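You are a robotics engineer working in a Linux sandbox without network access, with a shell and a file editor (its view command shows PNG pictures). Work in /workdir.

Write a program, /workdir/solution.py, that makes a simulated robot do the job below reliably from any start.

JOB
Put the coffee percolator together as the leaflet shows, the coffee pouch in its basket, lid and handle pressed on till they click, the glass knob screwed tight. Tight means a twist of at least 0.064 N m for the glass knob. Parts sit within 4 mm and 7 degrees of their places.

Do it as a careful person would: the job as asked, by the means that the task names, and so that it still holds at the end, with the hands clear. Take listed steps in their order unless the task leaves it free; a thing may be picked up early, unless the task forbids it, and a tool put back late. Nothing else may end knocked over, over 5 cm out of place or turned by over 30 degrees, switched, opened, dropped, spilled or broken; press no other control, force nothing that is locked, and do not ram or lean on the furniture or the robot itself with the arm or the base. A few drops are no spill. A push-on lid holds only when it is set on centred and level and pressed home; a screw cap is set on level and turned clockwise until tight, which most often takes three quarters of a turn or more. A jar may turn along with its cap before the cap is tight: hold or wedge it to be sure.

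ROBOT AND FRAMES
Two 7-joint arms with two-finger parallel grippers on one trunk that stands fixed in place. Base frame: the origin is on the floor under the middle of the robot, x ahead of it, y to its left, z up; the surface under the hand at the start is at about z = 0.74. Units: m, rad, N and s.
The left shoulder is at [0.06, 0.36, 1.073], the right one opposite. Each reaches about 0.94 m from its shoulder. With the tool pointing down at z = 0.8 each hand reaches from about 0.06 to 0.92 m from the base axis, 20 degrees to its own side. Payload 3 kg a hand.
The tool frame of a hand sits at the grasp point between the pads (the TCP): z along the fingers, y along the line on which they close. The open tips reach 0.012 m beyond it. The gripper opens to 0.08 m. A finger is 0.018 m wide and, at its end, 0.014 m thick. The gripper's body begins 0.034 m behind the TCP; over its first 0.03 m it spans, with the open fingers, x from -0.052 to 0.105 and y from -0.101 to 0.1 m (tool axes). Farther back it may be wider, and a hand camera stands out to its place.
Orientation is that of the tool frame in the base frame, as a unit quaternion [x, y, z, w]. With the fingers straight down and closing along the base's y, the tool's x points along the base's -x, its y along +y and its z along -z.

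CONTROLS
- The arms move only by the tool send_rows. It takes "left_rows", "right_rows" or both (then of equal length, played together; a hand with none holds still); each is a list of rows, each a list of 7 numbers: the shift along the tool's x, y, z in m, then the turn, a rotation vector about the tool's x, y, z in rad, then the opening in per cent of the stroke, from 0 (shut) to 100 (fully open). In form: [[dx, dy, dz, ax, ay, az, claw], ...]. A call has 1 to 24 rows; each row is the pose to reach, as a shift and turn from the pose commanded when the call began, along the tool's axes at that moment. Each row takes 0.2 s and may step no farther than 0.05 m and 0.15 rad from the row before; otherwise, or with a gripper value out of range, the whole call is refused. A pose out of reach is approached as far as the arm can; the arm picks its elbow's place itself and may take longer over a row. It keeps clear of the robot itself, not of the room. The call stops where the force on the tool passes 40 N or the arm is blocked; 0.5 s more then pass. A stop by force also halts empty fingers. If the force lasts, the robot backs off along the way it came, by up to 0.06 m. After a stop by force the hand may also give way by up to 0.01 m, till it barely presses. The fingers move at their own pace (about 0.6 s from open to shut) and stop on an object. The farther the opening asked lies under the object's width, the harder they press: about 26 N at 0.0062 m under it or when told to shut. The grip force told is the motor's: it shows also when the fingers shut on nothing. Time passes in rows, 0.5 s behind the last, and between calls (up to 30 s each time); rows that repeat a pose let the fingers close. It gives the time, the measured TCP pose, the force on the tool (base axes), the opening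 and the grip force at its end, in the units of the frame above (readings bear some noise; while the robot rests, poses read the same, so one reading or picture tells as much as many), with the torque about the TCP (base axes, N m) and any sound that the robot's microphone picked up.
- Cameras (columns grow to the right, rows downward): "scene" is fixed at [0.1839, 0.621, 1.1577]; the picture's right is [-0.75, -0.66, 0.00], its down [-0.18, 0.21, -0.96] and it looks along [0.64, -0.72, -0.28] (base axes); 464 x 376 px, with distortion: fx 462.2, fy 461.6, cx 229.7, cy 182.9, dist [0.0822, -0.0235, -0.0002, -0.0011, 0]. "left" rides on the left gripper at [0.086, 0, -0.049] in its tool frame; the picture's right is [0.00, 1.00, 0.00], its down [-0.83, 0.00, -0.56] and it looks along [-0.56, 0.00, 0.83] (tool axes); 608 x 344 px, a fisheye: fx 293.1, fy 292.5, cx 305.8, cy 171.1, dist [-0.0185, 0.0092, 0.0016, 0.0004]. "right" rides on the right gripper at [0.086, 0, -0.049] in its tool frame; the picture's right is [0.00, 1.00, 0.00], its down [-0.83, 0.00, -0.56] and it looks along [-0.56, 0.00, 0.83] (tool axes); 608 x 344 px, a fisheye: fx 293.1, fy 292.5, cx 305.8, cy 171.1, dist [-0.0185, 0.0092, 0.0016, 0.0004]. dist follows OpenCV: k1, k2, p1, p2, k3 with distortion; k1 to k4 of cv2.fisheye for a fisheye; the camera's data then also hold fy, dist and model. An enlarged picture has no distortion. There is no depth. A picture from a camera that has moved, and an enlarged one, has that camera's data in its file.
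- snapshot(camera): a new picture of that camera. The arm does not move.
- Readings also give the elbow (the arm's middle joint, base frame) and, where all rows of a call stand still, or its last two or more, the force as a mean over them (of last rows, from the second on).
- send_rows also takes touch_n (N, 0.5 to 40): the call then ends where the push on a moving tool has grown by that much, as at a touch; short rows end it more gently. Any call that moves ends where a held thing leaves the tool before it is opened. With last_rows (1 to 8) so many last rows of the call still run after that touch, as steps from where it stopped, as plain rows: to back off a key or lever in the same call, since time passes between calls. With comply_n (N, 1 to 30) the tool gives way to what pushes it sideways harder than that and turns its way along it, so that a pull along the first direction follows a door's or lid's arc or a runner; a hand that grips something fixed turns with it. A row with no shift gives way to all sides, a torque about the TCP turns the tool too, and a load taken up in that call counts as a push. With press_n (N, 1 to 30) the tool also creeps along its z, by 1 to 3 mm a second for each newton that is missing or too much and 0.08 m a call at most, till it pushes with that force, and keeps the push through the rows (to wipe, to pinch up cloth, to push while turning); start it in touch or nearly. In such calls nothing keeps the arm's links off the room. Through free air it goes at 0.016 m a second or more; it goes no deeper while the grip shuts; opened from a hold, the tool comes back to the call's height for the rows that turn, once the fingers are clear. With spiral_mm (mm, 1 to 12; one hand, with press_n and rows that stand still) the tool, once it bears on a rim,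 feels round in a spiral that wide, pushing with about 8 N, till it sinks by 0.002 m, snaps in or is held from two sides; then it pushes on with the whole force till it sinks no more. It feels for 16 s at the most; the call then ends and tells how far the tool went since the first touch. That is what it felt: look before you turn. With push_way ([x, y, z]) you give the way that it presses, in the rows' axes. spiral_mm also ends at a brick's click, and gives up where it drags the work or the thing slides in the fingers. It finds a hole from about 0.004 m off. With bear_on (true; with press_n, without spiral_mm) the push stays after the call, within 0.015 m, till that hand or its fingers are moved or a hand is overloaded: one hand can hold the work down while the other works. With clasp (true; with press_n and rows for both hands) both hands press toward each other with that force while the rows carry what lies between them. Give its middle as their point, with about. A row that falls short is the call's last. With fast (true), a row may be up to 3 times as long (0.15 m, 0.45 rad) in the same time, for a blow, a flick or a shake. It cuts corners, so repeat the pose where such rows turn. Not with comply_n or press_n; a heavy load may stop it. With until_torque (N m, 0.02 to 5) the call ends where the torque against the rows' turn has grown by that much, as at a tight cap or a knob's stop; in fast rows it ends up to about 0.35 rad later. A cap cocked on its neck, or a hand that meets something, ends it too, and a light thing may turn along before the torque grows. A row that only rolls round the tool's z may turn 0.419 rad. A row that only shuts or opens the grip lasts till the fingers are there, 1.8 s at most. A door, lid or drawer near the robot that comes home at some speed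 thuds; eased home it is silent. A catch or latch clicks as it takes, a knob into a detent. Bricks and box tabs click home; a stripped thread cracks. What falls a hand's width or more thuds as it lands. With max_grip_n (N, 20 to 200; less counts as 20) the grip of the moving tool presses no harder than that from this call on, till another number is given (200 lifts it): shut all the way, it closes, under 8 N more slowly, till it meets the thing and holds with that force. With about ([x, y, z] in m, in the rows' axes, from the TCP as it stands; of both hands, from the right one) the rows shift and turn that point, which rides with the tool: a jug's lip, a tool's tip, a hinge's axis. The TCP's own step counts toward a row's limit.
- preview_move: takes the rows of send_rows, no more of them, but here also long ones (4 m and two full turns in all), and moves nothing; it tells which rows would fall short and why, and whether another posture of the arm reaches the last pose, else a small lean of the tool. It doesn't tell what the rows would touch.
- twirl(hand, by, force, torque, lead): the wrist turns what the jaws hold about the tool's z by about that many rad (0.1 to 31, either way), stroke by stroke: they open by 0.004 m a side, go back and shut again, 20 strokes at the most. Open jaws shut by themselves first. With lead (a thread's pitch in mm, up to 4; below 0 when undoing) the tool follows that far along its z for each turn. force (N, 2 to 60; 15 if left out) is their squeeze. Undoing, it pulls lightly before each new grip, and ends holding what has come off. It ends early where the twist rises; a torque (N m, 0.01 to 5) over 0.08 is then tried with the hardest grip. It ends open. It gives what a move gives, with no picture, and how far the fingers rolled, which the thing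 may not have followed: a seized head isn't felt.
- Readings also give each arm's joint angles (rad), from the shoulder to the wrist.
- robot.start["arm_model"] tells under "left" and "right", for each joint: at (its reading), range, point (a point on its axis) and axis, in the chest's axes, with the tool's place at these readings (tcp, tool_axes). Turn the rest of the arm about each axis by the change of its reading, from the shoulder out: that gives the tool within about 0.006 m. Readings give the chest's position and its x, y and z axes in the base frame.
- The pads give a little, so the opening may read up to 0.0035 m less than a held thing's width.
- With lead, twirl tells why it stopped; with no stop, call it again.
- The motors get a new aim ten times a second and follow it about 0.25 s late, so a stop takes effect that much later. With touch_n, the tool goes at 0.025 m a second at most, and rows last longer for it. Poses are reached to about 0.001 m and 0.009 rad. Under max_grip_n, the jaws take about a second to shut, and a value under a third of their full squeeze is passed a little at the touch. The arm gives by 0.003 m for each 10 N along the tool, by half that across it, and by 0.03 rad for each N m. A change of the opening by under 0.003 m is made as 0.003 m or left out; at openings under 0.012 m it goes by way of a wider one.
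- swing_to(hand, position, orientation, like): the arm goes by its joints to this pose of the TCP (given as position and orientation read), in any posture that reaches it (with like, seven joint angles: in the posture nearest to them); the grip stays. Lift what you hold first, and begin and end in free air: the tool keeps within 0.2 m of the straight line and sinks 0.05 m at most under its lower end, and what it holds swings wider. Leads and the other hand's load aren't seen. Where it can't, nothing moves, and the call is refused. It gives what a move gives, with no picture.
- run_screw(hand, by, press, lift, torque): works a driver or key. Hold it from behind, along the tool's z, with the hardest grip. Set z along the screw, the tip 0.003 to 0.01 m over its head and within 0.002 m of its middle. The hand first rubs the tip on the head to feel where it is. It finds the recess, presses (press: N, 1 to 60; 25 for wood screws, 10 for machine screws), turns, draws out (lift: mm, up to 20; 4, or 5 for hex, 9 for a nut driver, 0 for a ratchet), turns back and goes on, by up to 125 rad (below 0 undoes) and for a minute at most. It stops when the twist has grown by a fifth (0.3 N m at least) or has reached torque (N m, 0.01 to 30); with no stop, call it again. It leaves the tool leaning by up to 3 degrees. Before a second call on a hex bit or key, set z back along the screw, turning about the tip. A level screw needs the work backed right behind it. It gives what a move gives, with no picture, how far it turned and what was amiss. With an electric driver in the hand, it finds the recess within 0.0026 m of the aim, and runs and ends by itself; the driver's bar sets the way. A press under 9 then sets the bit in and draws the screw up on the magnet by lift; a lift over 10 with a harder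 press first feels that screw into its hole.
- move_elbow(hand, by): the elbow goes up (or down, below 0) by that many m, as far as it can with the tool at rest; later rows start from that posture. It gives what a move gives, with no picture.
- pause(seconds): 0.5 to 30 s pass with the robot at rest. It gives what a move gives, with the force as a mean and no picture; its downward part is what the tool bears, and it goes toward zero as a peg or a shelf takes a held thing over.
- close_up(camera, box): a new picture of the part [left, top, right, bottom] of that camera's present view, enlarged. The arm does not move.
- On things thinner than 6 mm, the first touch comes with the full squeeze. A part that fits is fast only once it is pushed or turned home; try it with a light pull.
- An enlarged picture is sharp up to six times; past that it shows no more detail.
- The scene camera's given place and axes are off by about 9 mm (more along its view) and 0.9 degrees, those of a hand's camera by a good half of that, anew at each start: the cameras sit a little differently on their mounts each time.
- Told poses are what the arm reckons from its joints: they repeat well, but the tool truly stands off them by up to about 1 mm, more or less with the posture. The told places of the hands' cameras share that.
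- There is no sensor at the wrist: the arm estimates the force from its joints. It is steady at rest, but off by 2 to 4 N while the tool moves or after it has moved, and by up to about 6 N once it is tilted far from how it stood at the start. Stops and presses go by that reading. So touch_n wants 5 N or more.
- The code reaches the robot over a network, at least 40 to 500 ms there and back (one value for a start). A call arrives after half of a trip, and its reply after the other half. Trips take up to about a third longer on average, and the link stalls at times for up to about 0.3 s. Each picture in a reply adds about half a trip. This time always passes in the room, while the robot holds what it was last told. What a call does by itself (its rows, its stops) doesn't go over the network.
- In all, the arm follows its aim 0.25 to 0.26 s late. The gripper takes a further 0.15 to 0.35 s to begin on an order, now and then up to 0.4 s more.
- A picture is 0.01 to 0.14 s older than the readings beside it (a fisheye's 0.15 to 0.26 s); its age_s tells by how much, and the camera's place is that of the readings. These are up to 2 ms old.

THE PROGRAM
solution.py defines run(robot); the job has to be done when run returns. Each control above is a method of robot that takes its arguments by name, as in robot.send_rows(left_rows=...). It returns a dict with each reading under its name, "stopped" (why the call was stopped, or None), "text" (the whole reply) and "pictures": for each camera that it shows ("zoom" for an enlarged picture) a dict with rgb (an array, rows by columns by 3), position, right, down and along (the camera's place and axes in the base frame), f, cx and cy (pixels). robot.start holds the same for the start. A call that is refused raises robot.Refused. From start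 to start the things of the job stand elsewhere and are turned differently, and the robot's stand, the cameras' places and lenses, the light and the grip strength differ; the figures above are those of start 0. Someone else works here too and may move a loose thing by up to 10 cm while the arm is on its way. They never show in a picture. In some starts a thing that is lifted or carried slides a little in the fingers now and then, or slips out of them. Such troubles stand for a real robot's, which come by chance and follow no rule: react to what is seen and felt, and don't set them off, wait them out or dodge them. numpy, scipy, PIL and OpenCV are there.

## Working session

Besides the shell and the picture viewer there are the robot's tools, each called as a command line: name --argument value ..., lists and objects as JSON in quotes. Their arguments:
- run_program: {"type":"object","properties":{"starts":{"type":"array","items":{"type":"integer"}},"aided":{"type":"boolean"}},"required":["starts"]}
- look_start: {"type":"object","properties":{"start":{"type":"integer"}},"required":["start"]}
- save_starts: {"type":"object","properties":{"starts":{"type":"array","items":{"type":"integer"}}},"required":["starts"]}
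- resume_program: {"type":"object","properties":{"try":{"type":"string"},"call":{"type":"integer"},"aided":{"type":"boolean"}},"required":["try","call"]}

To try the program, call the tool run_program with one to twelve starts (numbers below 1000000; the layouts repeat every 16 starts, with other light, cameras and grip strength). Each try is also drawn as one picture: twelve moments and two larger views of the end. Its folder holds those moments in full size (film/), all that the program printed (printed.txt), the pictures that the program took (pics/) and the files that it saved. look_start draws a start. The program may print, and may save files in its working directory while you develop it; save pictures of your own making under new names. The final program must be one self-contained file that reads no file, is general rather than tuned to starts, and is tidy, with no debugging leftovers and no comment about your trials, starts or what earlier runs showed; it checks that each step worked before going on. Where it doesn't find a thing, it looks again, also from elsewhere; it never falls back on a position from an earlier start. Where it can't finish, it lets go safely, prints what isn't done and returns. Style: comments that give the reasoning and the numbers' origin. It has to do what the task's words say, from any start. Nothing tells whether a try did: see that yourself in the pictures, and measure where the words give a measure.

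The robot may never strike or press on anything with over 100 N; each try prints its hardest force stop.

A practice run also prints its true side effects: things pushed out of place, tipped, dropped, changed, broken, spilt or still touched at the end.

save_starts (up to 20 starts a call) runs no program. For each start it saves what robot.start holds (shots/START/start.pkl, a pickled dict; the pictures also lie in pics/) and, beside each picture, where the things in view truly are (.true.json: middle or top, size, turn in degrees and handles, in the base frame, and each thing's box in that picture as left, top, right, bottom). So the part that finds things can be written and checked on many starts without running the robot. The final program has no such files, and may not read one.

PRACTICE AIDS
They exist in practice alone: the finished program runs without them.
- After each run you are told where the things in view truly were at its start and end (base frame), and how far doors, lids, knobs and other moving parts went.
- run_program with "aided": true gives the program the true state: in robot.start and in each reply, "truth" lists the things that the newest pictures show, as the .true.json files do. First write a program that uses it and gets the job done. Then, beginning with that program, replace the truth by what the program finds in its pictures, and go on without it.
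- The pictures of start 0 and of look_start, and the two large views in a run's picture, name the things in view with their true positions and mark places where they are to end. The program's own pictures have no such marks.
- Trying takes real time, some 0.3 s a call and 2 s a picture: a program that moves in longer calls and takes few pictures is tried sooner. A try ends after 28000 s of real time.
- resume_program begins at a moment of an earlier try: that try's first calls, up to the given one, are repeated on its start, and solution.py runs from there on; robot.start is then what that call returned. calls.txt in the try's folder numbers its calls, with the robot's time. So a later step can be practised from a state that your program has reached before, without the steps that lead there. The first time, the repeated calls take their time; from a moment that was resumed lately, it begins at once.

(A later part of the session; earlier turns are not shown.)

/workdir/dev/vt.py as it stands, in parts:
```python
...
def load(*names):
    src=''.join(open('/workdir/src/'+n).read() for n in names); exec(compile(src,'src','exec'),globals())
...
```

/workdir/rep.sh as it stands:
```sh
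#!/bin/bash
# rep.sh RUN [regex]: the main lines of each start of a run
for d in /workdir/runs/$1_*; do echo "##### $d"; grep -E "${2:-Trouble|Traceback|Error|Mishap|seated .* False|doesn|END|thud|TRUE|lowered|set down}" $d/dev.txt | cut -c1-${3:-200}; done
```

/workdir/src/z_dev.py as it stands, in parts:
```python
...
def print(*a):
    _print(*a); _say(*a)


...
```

```bash
cd /workdir && sed -n 300,560p src/f_job.py; cat src/z_dev.py
```

```text
    # -- fitting

    def aim(self, arm):
        """Measure the held part and what it goes onto from one pose, and give the point for its
        foot. Whatever error the camera has left is then the same for both."""
        part, table = arm.part, self.table
        # Held 35 mm off the pot's axis, the widest part just leaves the stem's tip in sight. That
        # is on the side that it comes from: nothing is carried across the open pot.
        yaw = self.yaw_at_pot(arm, bearing(arm.taken.position - table.places[POT].foot), spare=5 * (part is KNOB))
        top = table.skin(POT)[:, 2].max()
        self.go(arm, arm.upright(at_height(table.places[POT].foot, top + 0.027) + 0.035 * heading(yaw), yaw))
        arm.rest()
        self.measure_load(arm)
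        screens = [part.shape.screen(arm.held())]
        pot = self.find_pot(arm.look(table.places[POT].foot + RIM, 0.012), screens)
        if part in (STEM, LID, KNOB):
            return pot.along(part.seat)
        stem = Place(pot.along(STEM.seat), UP)
        view = arm.look(np.array([stem.along(STEM.shape.height - k) for k in (0, 0.015)]), 0.01)
        stem = locate([view], STEM.shape, stem, (4 * MM, 4 * MM, 0), screens=[below(stem.foot[2] + 0.125), *screens])
        if stem.match < SEEN:
            raise Mishap("the stem doesn't stand in the middle of the pot")
        return stem.along(part.seat - STEM.seat)

    def lower(self, arm, seat, entry, end, step=3 * MM):
        """Bring the held part's foot exactly over the seat, just over the height at which it
        enters, and feel down to the end. Gives how high over the seat it stopped."""
        yaw = arm.pose.yaw
        arm.follow([arm.upright(at_height(seat, max(arm.held().foot[2], seat[2] + entry + 0.012)), yaw)], 0.01)
        arm.settle(arm.upright(seat + (entry + 2.5 * MM) * UP, yaw), 0.3 * MM)
        arm.feel(arm.upright(seat + end * UP, yaw).position[2], step=step)
        return arm.held().foot[2] - seat[2]

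    def thread(self, arm):
        """The stem into the pot, or a part down the stem."""
        part = arm.part
        entry = (POT.shape.height if part is STEM else STEM.seat + STEM.shape.height) - part.seat
        for _ in range(4):
            seat = self.aim(arm)
            # The spring is let go before the palm meets the stem, the pouch before the fingers
            # meet the rim. Both are well on the stem by then, and slide down the last 4 or 5 cm.
            end = {SPRING: 0.04, POUCH: POT.shape.height + TIPS + 1.5 * MM - part.seat - arm.hold.foot[2]}.get(part, -MM)
            if self.lower(arm, seat, entry, end) < entry - 7 * MM:
                arm.release()
                return
            arm.rise(0.02)
        raise Mishap(f"the {part.name} doesn't go in")

    def press_home(self, arm):
        """Push down in small steps till it clicks. The catches take about 18 N."""
        if not self.clicked():
            arm.feel(arm.pose.position[2] - 0.04, force=26, step=MM)
        return self.clicked()

    def put_lid(self, arm):
        for _ in range(4):
            left = self.lower(arm, self.aim(arm), POT.shape.height - LID.seat, -2 * MM, MM)
            # On its catch it stands 1 mm high; cocked on the rim, 4 mm or more.
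            if self.clicked() or left < 2.8 * MM and self.press_home(arm):
                arm.release()
                return
            arm.rise(0.02)
        raise Mishap("the lid doesn't click home")

    def put_knob(self, arm):
        """Into the lid's neck, with a first stroke so that the thread has taken."""
        entry = LID.seat + LID.shape.height - KNOB.seat
        for _ in range(4):
            # On the thread it stands 4 mm high; on the neck's edge, 6 mm.
            if self.lower(arm, self.aim(arm), entry, 0.0, MM) < entry + 3 * MM:
                self.twist(arm, 1.2)
                return
            arm.rise(0.02)
        raise Mishap("the knob doesn't go into the lid")

    def twist(self, arm, angle):
        """One clockwise stroke about the pot's axis, under a push of 10 N."""
        axis = at_height(self.table.places[POT].foot, arm.pose.position[2])
        arm.send([replace(arm.pose, yaw=arm.pose.yaw - spin).putting(arm.pose.inward(axis), axis)
                  for spin in np.linspace(0, angle, 22)[1:]], press_n=10)
        arm.release()
        arm.rise(0.04)

    def screw(self, arm):
        """The arm can't feel a twist as small as the task asks for, but the pot can: pushed
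        with 10 N, it takes about 0.3 N m to turn it on the table. So the knob is tight once it
        is all the way down and the pot turns along, and that also brings the pin round."""
        table, before, tight = self.table, None, False
        start = arm.yaws(table.places[POT].foot).mean() + 1.2
        for _ in range(14):
            self.go(arm, Pose(at_height(table.places[POT].foot, 0.99), start))
            arm.rest()
            view = arm.look(table.places[POT].foot + ring(0.1, 0.09, 12), 0.005)
            pot = self.find_pot(view)
            table.yaw = pot_yaw([view], pot)
            knob = locate([arm.look(KNOB.shape.surface(table.seat(KNOB)), 0.01)], KNOB.shape,
                          Place(pot.along(KNOB.seat + 2 * MM), UP), (0, 0, 5 * MM),
                          screens=[LID.shape.screen(table.seat(LID))])
            if knob.match < SEATED:
                table.fitted.remove(KNOB)
                raise Mishap("the knob is not on the lid")
            down = knob.foot[2] - pot.foot[2] < KNOB.seat + 1.5 * MM
            tight = down and (tight or before is not None and abs(wrap(table.yaw - before)) > 0.3)
            if tight and abs(wrap(table.yaw - HANDLE_YAW)) < 0.4:
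                return
            before = table.yaw
            self.regrip(arm, KNOB, knob, start)
            self.twist(arm, min(2.4, (table.yaw - HANDLE_YAW) % (2 * np.pi)) if tight else 2.4)
        raise Mishap("the knob doesn't get tight")

    def hold_pot(self):
        """The pin stands outside the pot's foot, so the push on the handle would tip the pot.
        The left hand bears on the lid's far side with shut fingers, 38 mm out, where it is
        16 mm high under them."""
        arm, table = self.left, self.table
        yaw = self.yaw_at_pot(arm, table.yaw)

        def touch():
            return Pose(table.seat(LID).along(0.016 + TIPS) - 0.038 * heading(yaw), yaw)

        if arm.spare_reach(touch().moved(HOVER * UP)) < 0.005:
            return
        arm.follow(table.route(arm, touch().moved(HOVER * UP)))
        arm.set_jaws(0.0)
        self.find_pot(arm.look(table.places[POT].foot + RIM, 0.012))
        arm.settle(touch().moved(0.02 * UP), MM)
        arm.feel(touch().position[2] - 4 * MM, step=2 * MM)
        arm.send([arm.pose] * 8, press_n=12, bear_on=True)

    def find_pin(self, arm, yaw):
        """From 14 cm back the camera sees the pin over the top of the handle. It takes two
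        views, 8 cm apart, to tell how far off it is."""
        table, views = self.table, []
        seat = table.seat(HANDLE)
        for aside in (0.04, -0.04):
            arm.follow([arm.upright(seat.along(0.045) + 0.13 * heading(yaw) + aside * heading(yaw + np.pi / 2), yaw)], 0.02)
            arm.rest()
            views.append(arm.look(PIN.surface(seat), 0.016))
        pin = locate(views, PIN, seat, (0.015, 0.015, MM))
        if pin.match < SEEN:
            raise Mishap("the pin is not where it was seen")
        table.yaw = bearing(pin.foot - table.places[POT].foot)
        return pin.foot

    def handle_yaw(self):
        """The level hand fits the handle from up to 45 degrees off the way the pin faces."""
        return self.table.yaw + np.clip(wrap(HANDLE_YAW - self.table.yaw), -0.8, 0.8)

    def put_handle(self, arm):
        """With the hand level, down onto the pin."""
        yaw = self.handle_yaw()
        self.go(arm, arm.upright(self.table.seat(HANDLE).along(0.045) + 0.13 * heading(yaw), yaw))
        self.hold_pot()
        for _ in range(3):
            pin = self.find_pin(arm, yaw)
            self.measure_load(arm)
            if self.lower(arm, pin, PIN.height, 0.0, 2 * MM) > PIN.height - 6 * MM:
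                arm.send([arm.pose] * 4, press_n=12, spiral_mm=4, push_way=(-arm.hold.axis).tolist())
            if arm.held().foot[2] - pin[2] < PIN.height - 6 * MM:
                break
            arm.rise(pin[2] + 0.045 - arm.held().foot[2])
        else:
            raise Mishap("the handle doesn't go onto the pin")
        # The smooth wood slides in the grip at about 20 N, so the shut fingers press on its top.
        over = arm.pose.moved((HANDLE.shape.height + arm.hold.foot[0] + 0.02) * UP)
        arm.release()
        if not self.clicked():
            arm.follow([over], 0.02)
            arm.set_jaws(0.0)
            self.press_home(arm)
        arm.follow([over, over.moved(0.06 * heading(yaw))], 0.02)
        if not self.clicked():
            raise Mishap("the handle doesn't click home")

    # -- the steps

    def prepare(self):
        near, far = self.by_nearness()
        if not near.calibrated:
            self.calibrate(near)
        self.place_pot()
        if not far.calibrated:
            self.calibrate(far)
        self.search(POT)  # all else is yet to be placed with the calibrated cameras
        self.table.strangers = Relief(self.table.walls, 0.0)

    def fit(self, part):
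        """Bring the part into its place, going on from wherever an earlier try has left it."""
        table, arm = self.table, self.by_nearness()[0]
        if part not in table.fitted:
            if self.place_pot() | (part is KNOB and self.clear_sweep()):
                self.search(part)
            arm = self.fetch(part)
        elif part in (LID, HANDLE) and not self.clicked():  # it only dropped into place
            arm, yaw = (self.right, self.handle_yaw()) if part is HANDLE else (arm, arm.pose.yaw)
            self.regrip(arm, part, table.seat(part), yaw)
            table.fitted.remove(part)
        if arm.part:
            {LID: self.put_lid, KNOB: self.put_knob, HANDLE: self.put_handle}.get(part, self.thread)(arm)
            table.fitted.append(part)
        if part is KNOB:
            self.screw(arm)
        if not self.is_seated(arm, part):
            table.fitted.remove(part)
            raise Mishap(f"the {part.name} doesn't sit in its place")

    def empty_hands(self):
        for arm in self.arms:
            try:
                if arm.part:
                    self.set_down(arm, arm.taken, arm.taken.position, lambda after: True)
            except Mishap:  # it is gone, or it rests on something: more moves would only drag it
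                arm.part = None
            arm.set_jaws(min(0.08, max(0.03, arm.width + 0.008 * (arm.opening == 0))))

    def step(self, part):
        """Do the step for a part. After a mishap all is looked at anew, since what was known
        may be the cause. Tells whether the step is done."""
        self.left.clicked = self.right.clicked = False
        for tries in range(12):
            try:
                if tries or part not in self.table.places:
                    self.empty_hands()
                    if not self.search(part) and part not in (POT, *self.table.fitted):
                        self.look_in_pot(part)
                self.prepare() if part is POT else self.fit(part)
                return True
            except (Mishap, self.robot.Refused) as trouble:
                print(f"Trouble: {trouble}.")
        return False

    def withdraw(self):
        for _ in range(3):
            try:
                self.empty_hands()
                for arm in self.arms:
                    self.park(arm)
                return
            except (Mishap, self.robot.Refused) as trouble:
                print(f"Trouble: {trouble}.")

    def run(self):
        steps = [POT, *STEPS]
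        while steps and self.step(steps[0]):
            del steps[0]
        self.withdraw()
        left = [part.name for part in steps if part is not POT]
        print("Not fitted: " + ", ".join(left) + "." if left else "The percolator is put together.")


def run(robot):
    Job(robot).run()


# ======================================================================== development hooks
import time as _time, traceback as _tb, sys as _sys, pickle as _pickle
np.set_printoptions(precision=4, suppress=True, linewidth=170)
_S = dict(truth={}, calls=0, clock=0.0, n=0, last=None, log=[], surveys=[])
_NAMES = {id(p.shape): p for p in (POT, *STEPS)}


class _Proxy:
    def __init__(self, robot):
        self._r, self.start, self.Refused = robot, robot.start, robot.Refused
        self._take(robot.start)

    def _take(self, r):
        for t in r.get('truth') or []:
            _S['truth'][t['name']] = t
        _S['clock'] = r.get('clock', _S['clock'])

    def __getattr__(self, name):
        def call(**kw):
            _S['calls'] += 1
            r = getattr(self._r, name)(**kw)
            self._take(r)
            heard = [l for l in r['text'].split('\n') if l.startswith('heard')]
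            opts = {k: v for k, v in kw.items() if not k.endswith('rows')}
            if name == 'send_rows' and (heard or r['stopped'] or opts):
                h = 'left' if 'left_rows' in kw else 'right'
                _say('  send', h[0], opts, np.array(r[h + '_position']), 'F', r[h + '_force'], 'w', r[h + '_width'], *heard, (r['stopped'] or '')[:60])
            elif heard:
                _say('  ', name, *heard)
            return r
        return call


def _say(*a):
    _print('[%d %.0fs]' % (_S['calls'], _S['clock']), *a, file=_OUT, flush=True)


_print, _OUT = print, open('dev.txt', 'w')


def print(*a):
    _print(*a); _say(*a)


def _true(part):
    for n, t in _S['truth'].items():
        if n.endswith(part.name) and 'burner' not in n:
            return t


_locate = locate


def locate(views, shape, place, spans, lean=0.0, screens=()):
    r = _locate(views, shape, place, spans, lean, screens)
    who = _sys._getframe(1).f_code.co_name
    if who == 'calibrate':
        return r
    if who == '<genexpr>':
        who = _sys._getframe(2).f_code.co_name
    part = _NAMES.get(id(shape)); name = part.name if part else 'pin'; t = part and _true(part); err = ''
    if t:
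        c = np.array(t['centre']) + (0.002 * heading(np.radians(t['yaw'])) if part is POT else 0)
        err = 'err %s tilt %s' % (np.round((middle(part, r) - c) / MM, 1), t['tilt'])
        a = [a for a in _S['job'].arms if a.part is part]
        if a and who == 'measure_load':
            err += ' TRUE-vs-grip(tool) %s' % np.round((a[0].pose.inward(c) - middle(part, a[0].hold)) / MM, 1)
    _say('  see', who, name, 'm%.2f' % r.match, 'at', r.foot, 'moved', np.round((r.foot - place.foot) / MM, 1), 'lean %.1f' % np.degrees(np.arccos(min(1, r.axis @ place.axis))), err)
    v = views[0]; im = v.picture['rgb'].copy()
    P, W = visible_edges(v, shape, r, 7 * v.pixel_size(r.foot), screens)
    if len(P):
        f, n, s = v.nearest_edges(P, W, max(1.8, shape.rough / v.pixel_size(r.foot)))
        for u, ss in zip(v.pixels(P), s):
            cv2.circle(im, tuple(np.round(u * 16).astype(int).tolist()), 14, (0, 255, 0) if ss > .25 else (255, 0, 0), -1, cv2.LINE_AA, 4)
    cv2.putText(im, '%d %s %s %.2f' % (_S['calls'], who, name, r.match), (4, 22), 0, 0.7, (255, 255, 0), 2)
    _S['n'] += 1
    cv2.imwrite('see_%03d_%03d_%s_%s.jpg' % (_S['calls'], _S['n'], who, name), im[..., ::-1])
    _S['log'].append(dict(call=_S['calls'], who=who, name=name, place=(place.foot, place.axis), found=(r.foot, r.axis, r.match), truth=t,
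                          arms={a.name: (a.pose.position, a.pose.angles(), a.width, a.mount, a.part and a.part.name, a.hold and (a.hold.foot, a.hold.axis)) for a in _S['job'].arms},
                          arm=_S.get('arm'), pot=_S['job'].table.places[POT].foot if POT in _S['job'].table.places else None, yaw=_S['job'].table.yaw))
    return r


def _wrap(cls, name, before=None, after=None):
    f = getattr(cls, name)

    def g(self, *a, **k):
        if before: before(self, *a, **k)
        r = f(self, *a, **k)
        if after: after(self, r, *a, **k)
        return r
    setattr(cls, name, g)


def _desc(g):
    return 'None' if g is None else '%s%s tilt%.0f roll%.0f yaw%.0f cost%.1f' % (g.arm.name, '' if g.direct else '*', *np.degrees([g.pose.tilt, g.pose.roll, g.pose.yaw]), g.cost)


_wrap(Arm, 'zoom', before=lambda s, *a: _S.update(arm=s.name))
def _surveyed(s, r, views):
    bad = ['WRONG %s true %s' % (p.name, _true(p)['centre']) for p in (POT, *STEPS) if p not in s.fitted and _true(p)
           and (p not in s.places or gap(middle(p, s.places[p]), _true(p)['centre']) > 0.02)]
    _say('survey', len(views), *bad, 'front %.3f yaw %.0f' % (s.front, np.degrees(s.yaw)), *['%s %.2f (%.3f,%.3f)%s' % (p.name[:3], q.match, *middle(p, q)[:2], ' LIES' * bool(q.lies() and p is not HANDLE)) for p, q in s.places.items()])
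    _S['surveys'].append(dict(call=_S['calls'], fitted=[p.name for p in s.fitted], truth=dict(_S['truth']), views=[v.note for v in views]))


_wrap(Table, 'survey', after=_surveyed)
_wrap(Arm, 'zoom', after=lambda s, v, *a: setattr(v, 'note', (_S['calls'], s.pose.position, s.pose.angles(), s.width, s.mount)))
_wrap(Job, 'calibrate', after=lambda s, r, arm: _say('calibrated', arm.name, np.round(arm.mount * 1e3, 1), s.table.places[POT].foot, 'miss %.2f' % (_S['miss'] * 1e3)))
_wrap(Job, 'pick', after=lambda s, r, part, *a, **k: _say('picked', part.name, _desc(r), 'hold', np.round(r.arm.hold.foot * 1e3, 1)))
_wrap(Job, 'set_down', after=lambda s, r, arm, *a: _say('set down at', arm.pose.position))
_wrap(Job, 'fit', before=lambda s, part: _say('=== FIT', part.name))
_wrap(Job, 'lower', after=lambda s, r, arm, seat, entry, end, *a: _say('lowered: left %.1f (entry %.1f end %.1f)' % (r * 1e3, entry * 1e3, end * 1e3), 'xy off', np.round((arm.held().foot - seat)[:2] * 1e3, 2), 'hold', np.round(arm.hold.foot * 1e3, 1), np.round(arm.hold.axis, 3)))
_wrap(Job, 'is_seated', after=lambda s, r, arm, part: _say('seated', part.name, r, _true(part) and {k: _true(part)[k] for k in ('centre', 'tilt', 'foot_top_z')}))
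_wrap(Arm, 'settle', before=lambda s, *a: _S.update(c0=_S['calls']), after=lambda s, r, goal, *a: _say('  settled in', _S['calls'] - _S['c0'], np.round((s.pose.position - goal.position) * 1e3, 2), np.round((s.pose.angles() - goal.angles()) * 1e3, 1)))
_calibrate, _pot_yaw = calibrate, pot_yaw


def calibrate(*a):
    r = _calibrate(*a); _S['miss'] = r[2]
    return r


def pot_yaw(*a):
    r = _pot_yaw(*a); t = _true(POT)
    _say('  pot yaw %.0f' % np.degrees(r), t and t['yaw'])
    return r


def run(robot):
    t0 = _time.time()
    try:
        _S['job'] = Job(_Proxy(robot))
        _S['job'].run()
    except Exception:
        print(_tb.format_exc()[-1500:])
    _pickle.dump(_S['log'], open('log.pkl', 'wb')); _pickle.dump(_S['surveys'], open('surveys.pkl', 'wb'))
    _say('FINAL', *['%s %s t%s' % (p.name, _true(p)['centre'], _true(p)['tilt']) for p in (POT, *STEPS) if _true(p)])
    _say('END real %.0fs cpu %.0fs' % (_time.time() - t0, _time.process_time()))
```

```bash
cd /workdir && cat runs/030_start32/dev.txt | cut -c1-220 | sed -n '/FIT handle/,$p' | head -90; ls runs/030_start32
```

```text
[380 734s] === FIT handle
[384 749s]   send r {'touch_n': 8} [ 0.8467 -0.0994  0.8702] F [-0.9, -1.0, 1.3] w 0.0562 
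[385 752s]   send r {'touch_n': 8} [ 0.8463 -0.0996  0.8356] F [-0.6, 0.6, 1.1] w 0.0562 
[387 753s]   see find handle m0.85 at [ 0.8532 -0.0197  0.752 ] moved [-1.9 -2.   0. ] lean 1.3 err [-1.  -0.4 -0.2] tilt 89
[387 753s]   see find handle m0.44 at [ 0.8524 -0.1018  0.7544] moved [-0.3  5.3  2.4] lean 3.1 err [-0.9  6.9 -0.2] tilt 89
[388 755s]   settled in 1 [-0.08  0.02  0.69] [ 2.9  9.4 -1.4]
[389 758s]   send r {'touch_n': 8} [ 0.8468 -0.1019  0.7649] F [-0.8, -0.8, 0.7] w 0.0562 
[390 760s]   send r {'max_grip_n': 200} [ 0.8465 -0.1018  0.7643] F [-1.6, -1.4, -1.4] w 0.0 
[390 760s] Trouble: the fingers shut on 0 mm, which isn't the handle.
[408 802s]   pot yaw -102 -102.0
[408 802s] survey 4 front 0.530 yaw -102 pot 0.71 (0.684,-0.017) han 1.09 (0.911,-0.038)
[422 837s]   pot yaw -102 -102.0
[422 837s] survey 8 front 0.530 yaw -102 pot 0.76 (0.684,-0.017) han 1.17 (0.911,-0.038)
[422 837s] === FIT handle
[422 837s] Trouble: no hand gets at the handle.
[439 880s]   pot yaw -102 -102.0
[439 880s] survey 4 front 0.531 yaw -102 pot 0.73 (0.684,-0.017) han 0.69 (0.911,-0.038)
[453 915s]   pot yaw -102 -102.0
[453 915s] survey 8 front 0.530 yaw -102 pot 0.77 (0.684,-0.017) han 0.69 (0.911,-0.038)
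[468 955s]   pot yaw -102 -102.0
[468 955s] survey 12 front 0.530 yaw -102 pot 0.80 (0.684,-0.017) han 0.76 (0.911,-0.038)
[468 955s] === FIT handle
[468 955s] Trouble: no hand gets at the handle.
[485 999s]   pot yaw -102 -102.0
[485 999s] survey 4 WRONG handle true [0.911, -0.04, 0.753] front 0.530 yaw -102 pot 0.70 (0.684,-0.016) han 0.50 (0.923,-0.081)
[499 1035s]   pot yaw -102 -102.0
[499 1035s] survey 8 WRONG handle true [0.911, -0.04, 0.753] front 0.530 yaw -102 pot 0.76 (0.684,-0.016) han 0.50 (0.923,-0.081)
[514 1078s]   pot yaw -102 -102.0
[514 1078s] survey 12 WRONG handle true [0.911, -0.04, 0.753] front 0.530 yaw -102 pot 0.78 (0.684,-0.016) han 0.50 (0.923,-0.081)
[518 1099s]   see find_pot lid m0.69 at [ 0.6845 -0.0167  0.8713] moved [ 0.1 -0.3  0.3] lean 0.0 err [ 0.5 -0.7  0.3] tilt 0
[519 1099s]   see is_seated handle m0.34 at [ 0.6713 -0.0985  0.7723] moved [ 4.7  2.3 -0. ] lean 0.0 err [-239.7  -58.5   64. ] tilt 89
[523 1108s]   see find_pot lid m0.88 at [ 0.6845 -0.016   0.8707] moved [ 0.   0.7 -0.3] lean 0.0 err [ 0.5  0.  -0.3] tilt 0
[524 1108s]   see is_seated handle m0.21 at [ 0.6642 -0.0933  0.7717] moved [-2.4  6.8 -0. ] lean 0.0 err [-246.8  -53.3   63.4] tilt 89
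[524 1108s] seated handle False {'centre': [0.911, -0.04, 0.753], 'tilt': 89, 'foot_top_z': [0.734, 0.772]}
[524 1108s] === FIT handle
[524 1108s] Trouble: no hand gets at the handle.
[542 1151s]   pot yaw -102 -102.0
[542 1151s] survey 4 WRONG handle true [0.911, -0.04, 0.753] front 0.530 yaw -102 pot 0.72 (0.684,-0.017) han 0.47 (0.914,-0.061)
[556 1188s]   pot yaw -102 -102.0
[556 1188s] survey 8 WRONG handle true [0.911, -0.04, 0.753] front 0.530 yaw -102 pot 0.79 (0.684,-0.017) han 0.47 (0.914,-0.061)
[570 1220s] Trouble: the left arm fell short.
[585 1239s] Trouble: the left arm fell short.
[600 1259s] Trouble: the left arm fell short.
[615 1278s] Trouble: the left arm fell short.
[630 1297s] Trouble: the left arm fell short.
[645 1317s] Trouble: the left arm fell short.
[660 1336s] Trouble: the left arm fell short.
[675 1355s] Trouble: the left arm fell short.
[679 1364s] Not fitted: handle.
[679 1364s] FINAL pot [0.685, -0.014, 0.809] t0 stem [0.684, -0.017, 0.815] t0 spring [0.685, -0.018, 0.815] t0 basket [0.684, -0.017, 0.844] t0 pouch [0.684, -0.016, 0.84] t0 plate [0.684, -0.017, 0.872] t0 lid [0.684, 
[679 1364s] END real 700s cpu 110s
calls.txt
dev.txt
film
film.png
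log.pkl
pics
printed.txt
see_083_001_find_stem.jpg
see_089_002_measure_load_stem.jpg
see_090_003_find_pot_pot.jpg
see_102_004_find_pot_pot.jpg
see_103_005_is_seated_stem.jpg
see_108_006_find_spring.jpg
see_131_007_find_spring.jpg
see_137_008_measure_load_spring.jpg
see_138_009_find_pot_pot.jpg
see_139_010_aim_stem.jpg
see_146_011_measure_load_spring.jpg
see_147_012_find_pot_pot.jpg
see_148_013_aim_stem.jpg
see_155_014_find_pot_pot.jpg
see_156_015_is_seated_spring.jpg
see_161_016_find_basket.jpg
see_174_017_find_basket.jpg
see_180_018_measure_load_basket.jpg
see_181_019_find_pot_pot.jpg
see_182_020_aim_stem.jpg
see_195_021_find_pot_pot.jpg
see_196_022_is_seated_basket.jpg
see_201_023_find_pouch.jpg
see_214_024_find_pouch.jpg
see_221_025_measure_load_pouch.jpg
see_222_026_find_pot_pot.jpg
see_223_027_aim_stem.jpg
see_230_028_find_pot_pot.jpg
see_231_029_is_seated_pouch.jpg
see_237_030_find_plate.jpg
see_243_031_measure_load_plate.jpg
see_244_032_find_pot_pot.jpg
see_245_033_aim_stem.jpg
see_253_034_find_pot_pot.jpg
see_254_035_is_seated_plate.jpg
see_259_036_find_lid.jpg
see_265_037_measure_load_lid.jpg
see_266_038_find_pot_pot.jpg
see_276_039_find_pot_lid.jpg
see_277_040_is_seated_lid.jpg
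see_282_041_find_knob.jpg
see_289_042_measure_load_knob.jpg
see_290_043_find_pot_lid.jpg
see_304_044_find_pot_lid.jpg
see_305_045_screw_knob.jpg
see_318_046_find_pot_lid.jpg
see_319_047_screw_knob.jpg
see_332_048_find_pot_lid.jpg
see_333_049_screw_knob.jpg
see_347_050_find_pot_lid.jpg
see_348_051_screw_knob.jpg
see_362_052_find_pot_lid.jpg
see_363_053_screw_knob.jpg
see_375_054_find_pot_lid.jpg
see_376_055_screw_knob.jpg
see_379_056_find_pot_lid.jpg
see_380_057_is_seated_knob.jpg
see_387_058_find_handle.jpg
see_387_059_find_handle.jpg
see_518_060_find_pot_lid.jpg
see_519_061_is_seated_handle.jpg
see_523_062_find_pot_lid.jpg
see_524_063_is_seated_handle.jpg
solution.py
surveys.pkl
```

```bash
cd /workdir && ./rep.sh 030 'Trouble|Traceback|Error|seated .* False|END|thud|WRONG' 230
```

```text
##### /workdir/runs/030_start32
[108 238s] Trouble: the spring is not where it was seen.
[390 760s] Trouble: the fingers shut on 0 mm, which isn't the handle.
[422 837s] Trouble: no hand gets at the handle.
[468 955s] Trouble: no hand gets at the handle.
[485 999s] survey 4 WRONG handle true [0.911, -0.04, 0.753] front 0.530 yaw -102 pot 0.70 (0.684,-0.016) han 0.50 (0.923,-0.081)
[499 1035s] survey 8 WRONG handle true [0.911, -0.04, 0.753] front 0.530 yaw -102 pot 0.76 (0.684,-0.016) han 0.50 (0.923,-0.081)
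[514 1078s] survey 12 WRONG handle true [0.911, -0.04, 0.753] front 0.530 yaw -102 pot 0.78 (0.684,-0.016) han 0.50 (0.923,-0.081)
[524 1108s] seated handle False {'centre': [0.911, -0.04, 0.753], 'tilt': 89, 'foot_top_z': [0.734, 0.772]}
[524 1108s] Trouble: no hand gets at the handle.
[542 1151s] survey 4 WRONG handle true [0.911, -0.04, 0.753] front 0.530 yaw -102 pot 0.72 (0.684,-0.017) han 0.47 (0.914,-0.061)
[556 1188s] survey 8 WRONG handle true [0.911, -0.04, 0.753] front 0.530 yaw -102 pot 0.79 (0.684,-0.017) han 0.47 (0.914,-0.061)
[570 1220s] Trouble: the left arm fell short.
[585 1239s] Trouble: the left arm fell short.
[600 1259s] Trouble: the left arm fell short.
[615 1278s] Trouble: the left arm fell short.
[630 1297s] Trouble: the left arm fell short.
[645 1317s] Trouble: the left arm fell short.
[660 1336s] Trouble: the left arm fell short.
[675 1355s] Trouble: the left arm fell short.
[679 1364s] END real 700s cpu 110s
##### /workdir/runs/030_start33
[100 209s] Trouble: the stem is not in the fingers.
[433 826s] END real 501s cpu 43s
##### /workdir/runs/030_start34
[413 847s] END real 499s cpu 37s
##### /workdir/runs/030_start35
[127 273s] Trouble: the spring is not where it was seen.
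[453 882s] END real 535s cpu 45s
##### /workdir/runs/030_start36
[406 848s] END real 506s cpu 40s
##### /workdir/runs/030_start37
[432 885s] END real 532s cpu 39s
##### /workdir/runs/030_start39
[530 1220s] END real 681s cpu 70s
##### /workdir/runs/030_start40
[117 242s] Trouble: the fingers shut on 0 mm, which isn't the spring.
[452 851s] END real 544s cpu 42s
##### /workdir/runs/030_start41
[402 796s] Trouble: the handle is not in the fingers.
[442 890s] Trouble: the handle is not in the fingers.
[523 1068s] END real 615s cpu 63s
##### /workdir/runs/030_start43
[111 219s] Trouble: the stem is not in the fingers.
[193 371s] Trouble: the basket is not where it was seen.
[243 469s] Trouble: the left arm stopped: stopped in row 13 (left hand): the held thing left the tool; the commanded pose is now the measured one.
[493 913s] END real 538s cpu 52s
##### /workdir/runs/030_start45
[349 686s] Trouble: the handle is not where it was seen.
[406 829s] seated handle False {'centre': [0.752, -0.383, 0.753], 'tilt': 89, 'foot_top_z': [0.739, 0.766]}
[452 943s] END real 558s cpu 54s
##### /workdir/runs/030_start47
[42 84s] Trouble: the pot is not where it was seen.
[496 934s] END real 577s cpu 58s
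```

```bash
cd /workdir && python3 see.py 030_start32 'see_387' 2 700; sed -n '380,392p' runs/030_start32/calls.txt | cut -c1-300; sed -n '566,590p' runs/030_start32/calls.txt | cut -c1-300; cat see.py
```

```text
2
380 734.4 s close_up
381 740.4 s send_rows
382 742.2 s send_rows
383 743.5 s send_rows
384 749.1 s send_rows
385 751.6 s send_rows
386 752.9 s pause
387 753.1 s close_up
388 754.8 s send_rows
389 757.9 s send_rows
390 759.5 s send_rows
391 760.4 s send_rows
392 761.7 s send_rows
566 1216.1 s send_rows
567 1217.1 s send_rows
568 1218.0 s send_rows
569 1219.0 s send_rows
570 1219.9 s send_rows
571 1220.9 s send_rows
572 1221.8 s send_rows
573 1225.6 s send_rows
574 1226.9 s pause
575 1227.1 s close_up
576 1230.8 s send_rows
577 1231.8 s send_rows
578 1232.7 s send_rows
579 1233.7 s send_rows
580 1234.6 s send_rows
581 1235.6 s send_rows
582 1236.5 s send_rows
583 1237.5 s send_rows
584 1238.4 s send_rows
585 1239.4 s send_rows
586 1240.3 s send_rows
587 1241.3 s send_rows
588 1245.0 s send_rows
589 1246.3 s pause
590 1246.5 s close_up
import sys,glob,re,cv2,numpy as np
# see.py RUN regex cols width
d=sorted(glob.glob('/workdir/runs/'+sys.argv[1]+'*')); F=[f for r in d for f in sorted(glob.glob(r+'/see_*.jpg')) if re.search(sys.argv[2],f.split('/')[-1])]
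cols,w=int(sys.argv[3]),int(sys.argv[4]); ims=[]
for f in F[:cols*6]:
    im=cv2.resize(cv2.imread(f),(w,w),interpolation=cv2.INTER_AREA); cv2.putText(im,f.split('/')[-2][9:],(4,w-6),0,.5,(0,255,255)); ims.append(im)
M=np.zeros((w*((len(ims)+cols-1)//cols),w*cols,3),np.uint8)
for k,i in enumerate(ims): M[k//cols*w:k//cols*w+w,k%cols*w:k%cols*w+w]=i
cv2.imwrite('/tmp/a.png',M); print(len(F))
```

View /workdir/runs/030_start32/film.png

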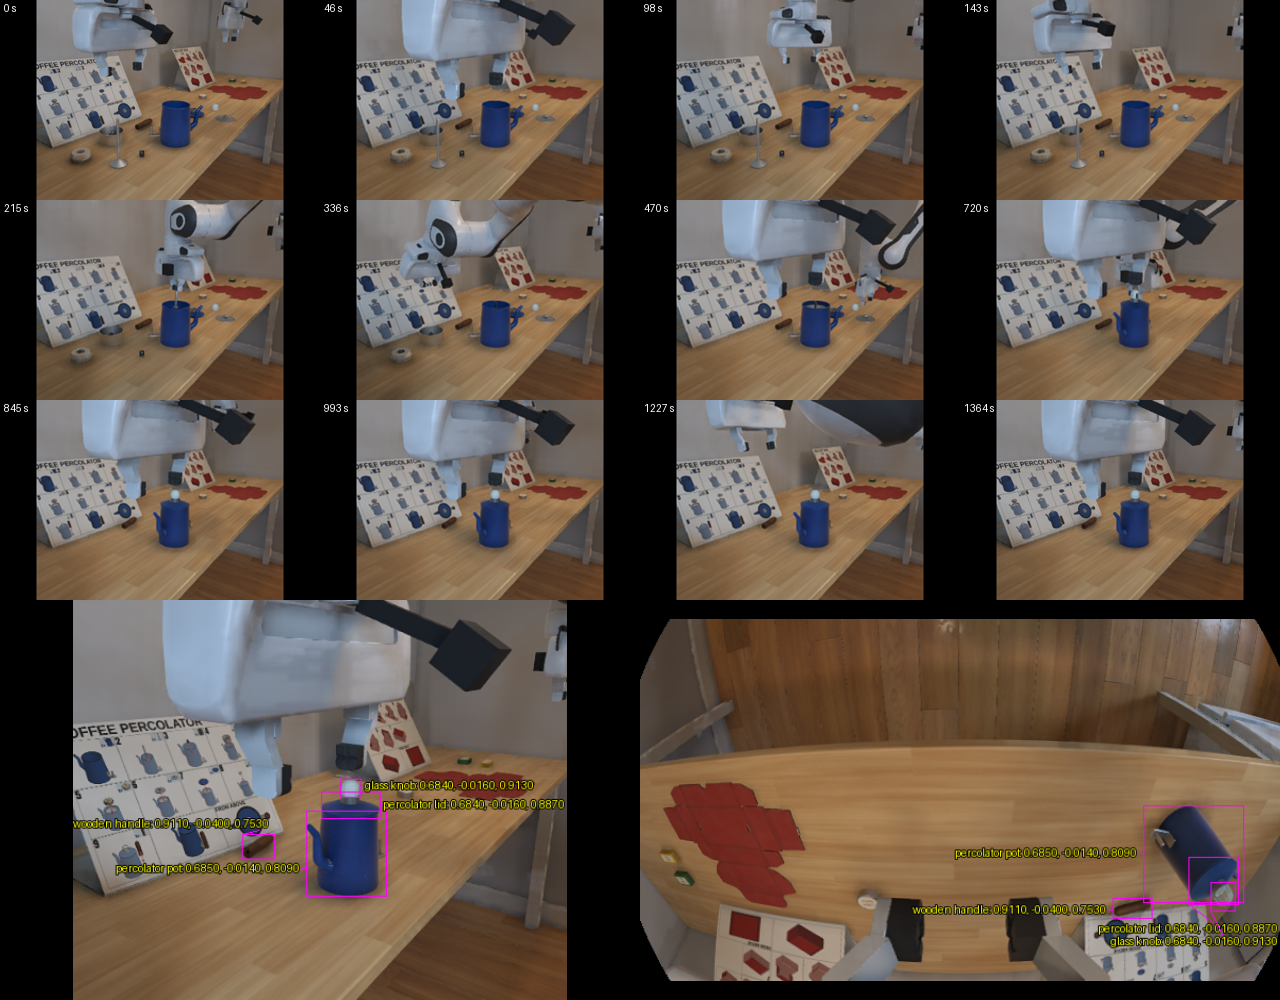

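View /tmp/a.png

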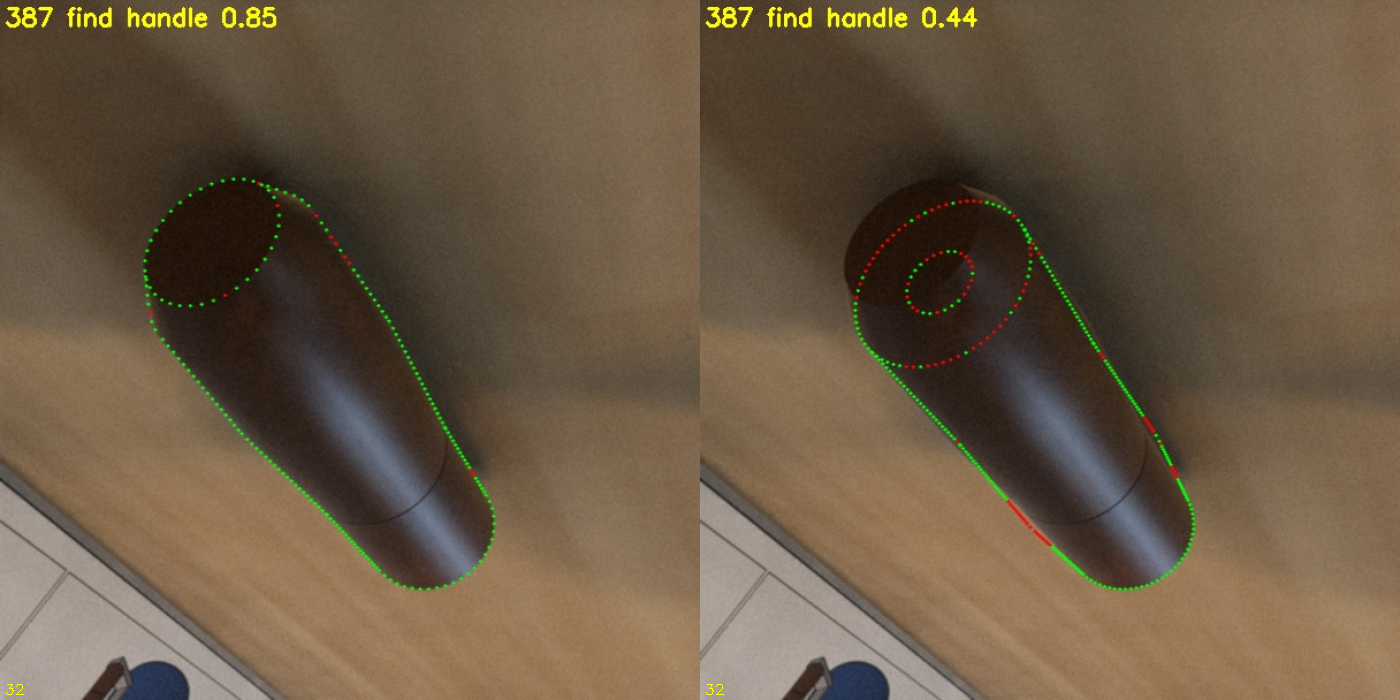

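```bash
cd /workdir && python3 - <<'E'
import pickle, numpy as np
np.set_printoptions(precision=4, suppress=True, linewidth=170)
L=pickle.load(open('runs/030_start32/log.pkl','rb'))
for e in L:
    if e['call']==387:
        print(e['place'], e['found'], e['truth'], e['arms']['right'][:3], np.degrees(e['arms']['right'][1]))
E
ls runs/030_start32/film runs/030_start32/pics | head -40; grep -n "survey" runs/030_start32/dev.txt | head -5 | cut -c1-400
```

```text
(array([ 0.8551, -0.0177,  0.752 ]), array([-0.0271, -0.9995,  0.018 ])) (array([ 0.8532, -0.0197,  0.752 ]), array([-0.0037, -0.9998,  0.0175]), 0.8486894260458899) {'name': 'wooden handle', 'centre': [0.854, -0.064, 0.753], 'size': [0.026, 0.026, 0.091], 'yaw': 90.0, 'tilt': 89, 'foot_top_z': [0.739, 0.766]} (array([ 0.8462, -0.0997,  0.8354]), array([ 1.0406,  0.5908, -0.2051]), 0.0562) [ 59.6196  33.8518 -11.7511]
(array([ 0.8527, -0.1071,  0.752 ]), array([0.0271, 0.9995, 0.018 ])) (array([ 0.8524, -0.1018,  0.7544]), array([ 0.016 ,  0.9993, -0.0346]), 0.43957229323473207) {'name': 'wooden handle', 'centre': [0.854, -0.064, 0.753], 'size': [0.026, 0.026, 0.091], 'yaw': 90.0, 'tilt': 89, 'foot_top_z': [0.739, 0.766]} (array([ 0.8462, -0.0997,  0.8354]), array([ 1.0406,  0.5908, -0.2051]), 0.0562) [ 59.6196  33.8518 -11.7511]
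runs/030_start32/film:
00_0s.png
01_46s.png
02_98s.png
03_143s.png
04_215s.png
05_336s.png
06_470s.png
07_720s.png
08_845s.png
09_993s.png
10_1227s.png
11_1364s.png

runs/030_start32/pics:
000_left.json
000_left.png
000_right.json
000_right.png
000_scene.json
000_scene.png
007_zoom.json
007_zoom.png
011_zoom.json
011_zoom.png
018_zoom.json
018_zoom.png
022_zoom.json
022_zoom.png
027_zoom.json
027_zoom.png
031_zoom.json
031_zoom.png
035_zoom.json
035_zoom.png
039_zoom.json
039_zoom.png
043_zoom.json
043_zoom.png
047_zoom.json
2:[17 35s] survey 4 front 0.534 yaw 46 pot 1.00 (0.684,-0.015) lid 1.31 (0.759,-0.316) bas 1.16 (0.869,0.117) ste 1.08 (0.741,0.217) pou 1.00 (0.853,0.259) pla 1.16 (0.623,-0.356) kno 1.40 (0.706,-0.450) han 1.11 (0.859,-0.058) spr 1.00 (0.714,0.143)
6:[78 171s] survey 4 front 0.530 yaw 46 pot 1.05 (0.682,-0.020) lid 1.32 (0.757,-0.317) bas 1.15 (0.863,0.112) ste 1.15 (0.736,0.211) pou 1.03 (0.847,0.255) pla 1.16 (0.618,-0.357) kno 1.41 (0.703,-0.453) han 1.25 (0.854,-0.063) spr 0.86 (0.710,0.137)
26:[125 273s] survey 4 front 0.530 yaw 46 pot 1.09 (0.682,-0.020) lid 1.31 (0.757,-0.317) bas 1.12 (0.864,0.112) pou 1.15 (0.847,0.255) pla 1.13 (0.618,-0.357) kno 1.41 (0.703,-0.452) han 1.19 (0.854,-0.062) spr 0.91 (0.676,0.176)
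188:[408 802s] survey 4 front 0.530 yaw -102 pot 0.71 (0.684,-0.017) han 1.09 (0.911,-0.038)
190:[422 837s] survey 8 front 0.530 yaw -102 pot 0.76 (0.684,-0.017) han 1.17 (0.911,-0.038)
```

```bash
cd /workdir && grep -H "picked" runs/02[1-9]*/dev.txt runs/030*/dev.txt | grep -E "\*" | sed 's/runs\///; s/\/dev.txt//' | cut -c1-150
```

```text
021_start0:[172 431s] picked basket left* tilt26 roll0 yaw-17 cost9.2 hold [15.4  0.8 30.8]
021_start0:[205 504s] picked pouch left* tilt10 roll0 yaw-8 cost7.5 hold [ 2.7  0.4 17.5]
021_start0:[397 898s] picked handle right* tilt34 roll-11 yaw60 cost13.1 hold [-52.9   0.3  51.9]
021_start1:[174 343s] picked pouch left* tilt18 roll0 yaw-11 cost7.7 hold [ 5.6 -0.  17.8]
021_start1:[233 444s] picked lid right* tilt26 roll0 yaw-2 cost9.4 hold [15.6  0.6 33.1]
021_start2:[127 255s] picked spring left* tilt-34 roll0 yaw-220 cost12.8 hold [-8.9 -0.  14.4]
021_start3:[129 309s] picked spring left* tilt26 roll0 yaw-30 cost9.3 hold [ 7.2 -0.7 14.8]
021_start3:[265 580s] picked knob right* tilt26 roll0 yaw1 cost9.1 hold [10.3  0.1 20.8]
021_start4:[97 226s] picked stem left* tilt34 roll0 yaw-20 cost9.2 hold [ 75.6   0.6 111.8]
021_start5:[127 269s] picked spring right* tilt26 roll0 yaw72 cost11.2 hold [ 7.5  0.5 15.5]
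026_start10:[148 325s] picked basket left* tilt34 roll0 yaw-49 cost12.0 hold [19.7 -0.1 29.4]
026_start11:[98 198s] picked stem left* tilt34 roll0 yaw-24 cost9.7 hold [ 74.7   0.3 111.8]
026_start11:[172 334s] picked spring right* tilt-10 roll0 yaw-49 cost11.4 hold [-2.9 -0.2 15.2]
026_start11:[315 558s] picked knob right* tilt18 roll0 yaw-5 cost7.7 hold [ 6.5 -0.3 22.1]
026_start13:[167 305s] picked pouch left* tilt26 roll0 yaw-14 cost9.0 hold [ 9.   0.3 18. ]
026_start14:[124 255s] picked spring left* tilt10 roll0 yaw-6 cost7.5 hold [ 2.5 -0.1 15.2]
026_start15:[195 405s] picked spring right* tilt26 roll0 yaw114 cost11.7 hold [ 7.5 -0.4 15.6]
026_start3:[131 308s] picked spring left* tilt26 roll0 yaw-30 cost9.3 hold [ 7.4  0.  14.5]
026_start3:[270 582s] picked knob right* tilt26 roll0 yaw1 cost9.1 hold [10.5  0.2 21.1]
026_start4:[97 223s] picked stem left* tilt34 roll0 yaw-20 cost9.1 hold [ 74.9  -0.1 112.3]
026_start6:[391 721s] picked handle right* tilt26 roll0 yaw17 cost9.9 hold [ 57.4  -0.3 -22.3]
026_start7:[98 217s] picked stem left* tilt18 roll0 yaw-16 cost8.2 hold [ 42.1   0.5 128.3]
026_start7:[192 377s] picked pouch left* tilt26 roll0 yaw-43 cost9.3 hold [ 8.5 -0.5 18.2]
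026_start8:[112 235s] picked spring right* tilt18 roll0 yaw15 cost7.6 hold [ 4.6 -0.3 14.8]
030_start32:[164 346s] picked basket left* tilt26 roll0 yaw-17 cost9.2 hold [15.1 -0.1 30.9]
030_start32:[205 416s] picked pouch left* tilt18 roll0 yaw-8 cost7.6 hold [ 5.9 -0.3 18.6]
030_start33:[202 412s] picked pouch left* tilt18 roll0 yaw-12 cost7.7 hold [ 5.2  0.9 18.9]
030_start33:[265 513s] picked lid right* tilt26 roll0 yaw-2 cost9.3 hold [16.3 -0.  33.1]
030_start34:[127 281s] picked spring left* tilt-42 roll0 yaw-220 cost13.3 hold [-10.4   0.3  11.7]
030_start35:[153 332s] picked spring left* tilt26 roll0 yaw-55 cost9.4 hold [ 7.6 -0.1 15.2]
030_start35:[299 587s] picked knob right* tilt26 roll0 yaw1 cost9.1 hold [ 9.7 -0.3 21.4]
030_start36:[97 234s] picked stem left* tilt34 roll0 yaw-20 cost9.0 hold [ 75.6   0.2 111.6]
030_start37:[126 283s] picked spring right* tilt26 roll0 yaw72 cost11.2 hold [ 7.1 -0.3 15.8]
030_start39:[113 289s] picked stem left* tilt26 roll0 yaw-16 cost8.3 hold [ 58.9   0.4 120.9]
030_start39:[176 436s] picked spring left* tilt26 roll0 yaw-111 cost11.7 hold [ 7.8  0.2 14.7]
030_start43:[98 201s] picked stem left* tilt34 roll0 yaw-24 cost9.6 hold [ 76.1  -0.1 112.3]
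030_start43:[350 653s] picked knob right* tilt18 roll0 yaw-5 cost7.6 hold [ 8.2  0.  21.5]
030_start45:[167 355s] picked pouch left* tilt26 roll0 yaw-14 cost9.1 hold [ 8.2 -0.  17.4]
030_start47:[279 522s] picked knob right* tilt10 roll0 yaw170 cost8.7 hold [ 4.3  0.3 21.9]
030_start47:[437 819s] picked handle right* tilt34 roll11 yaw38 cost11.5 hold [18.7  0.1  1.6]
```

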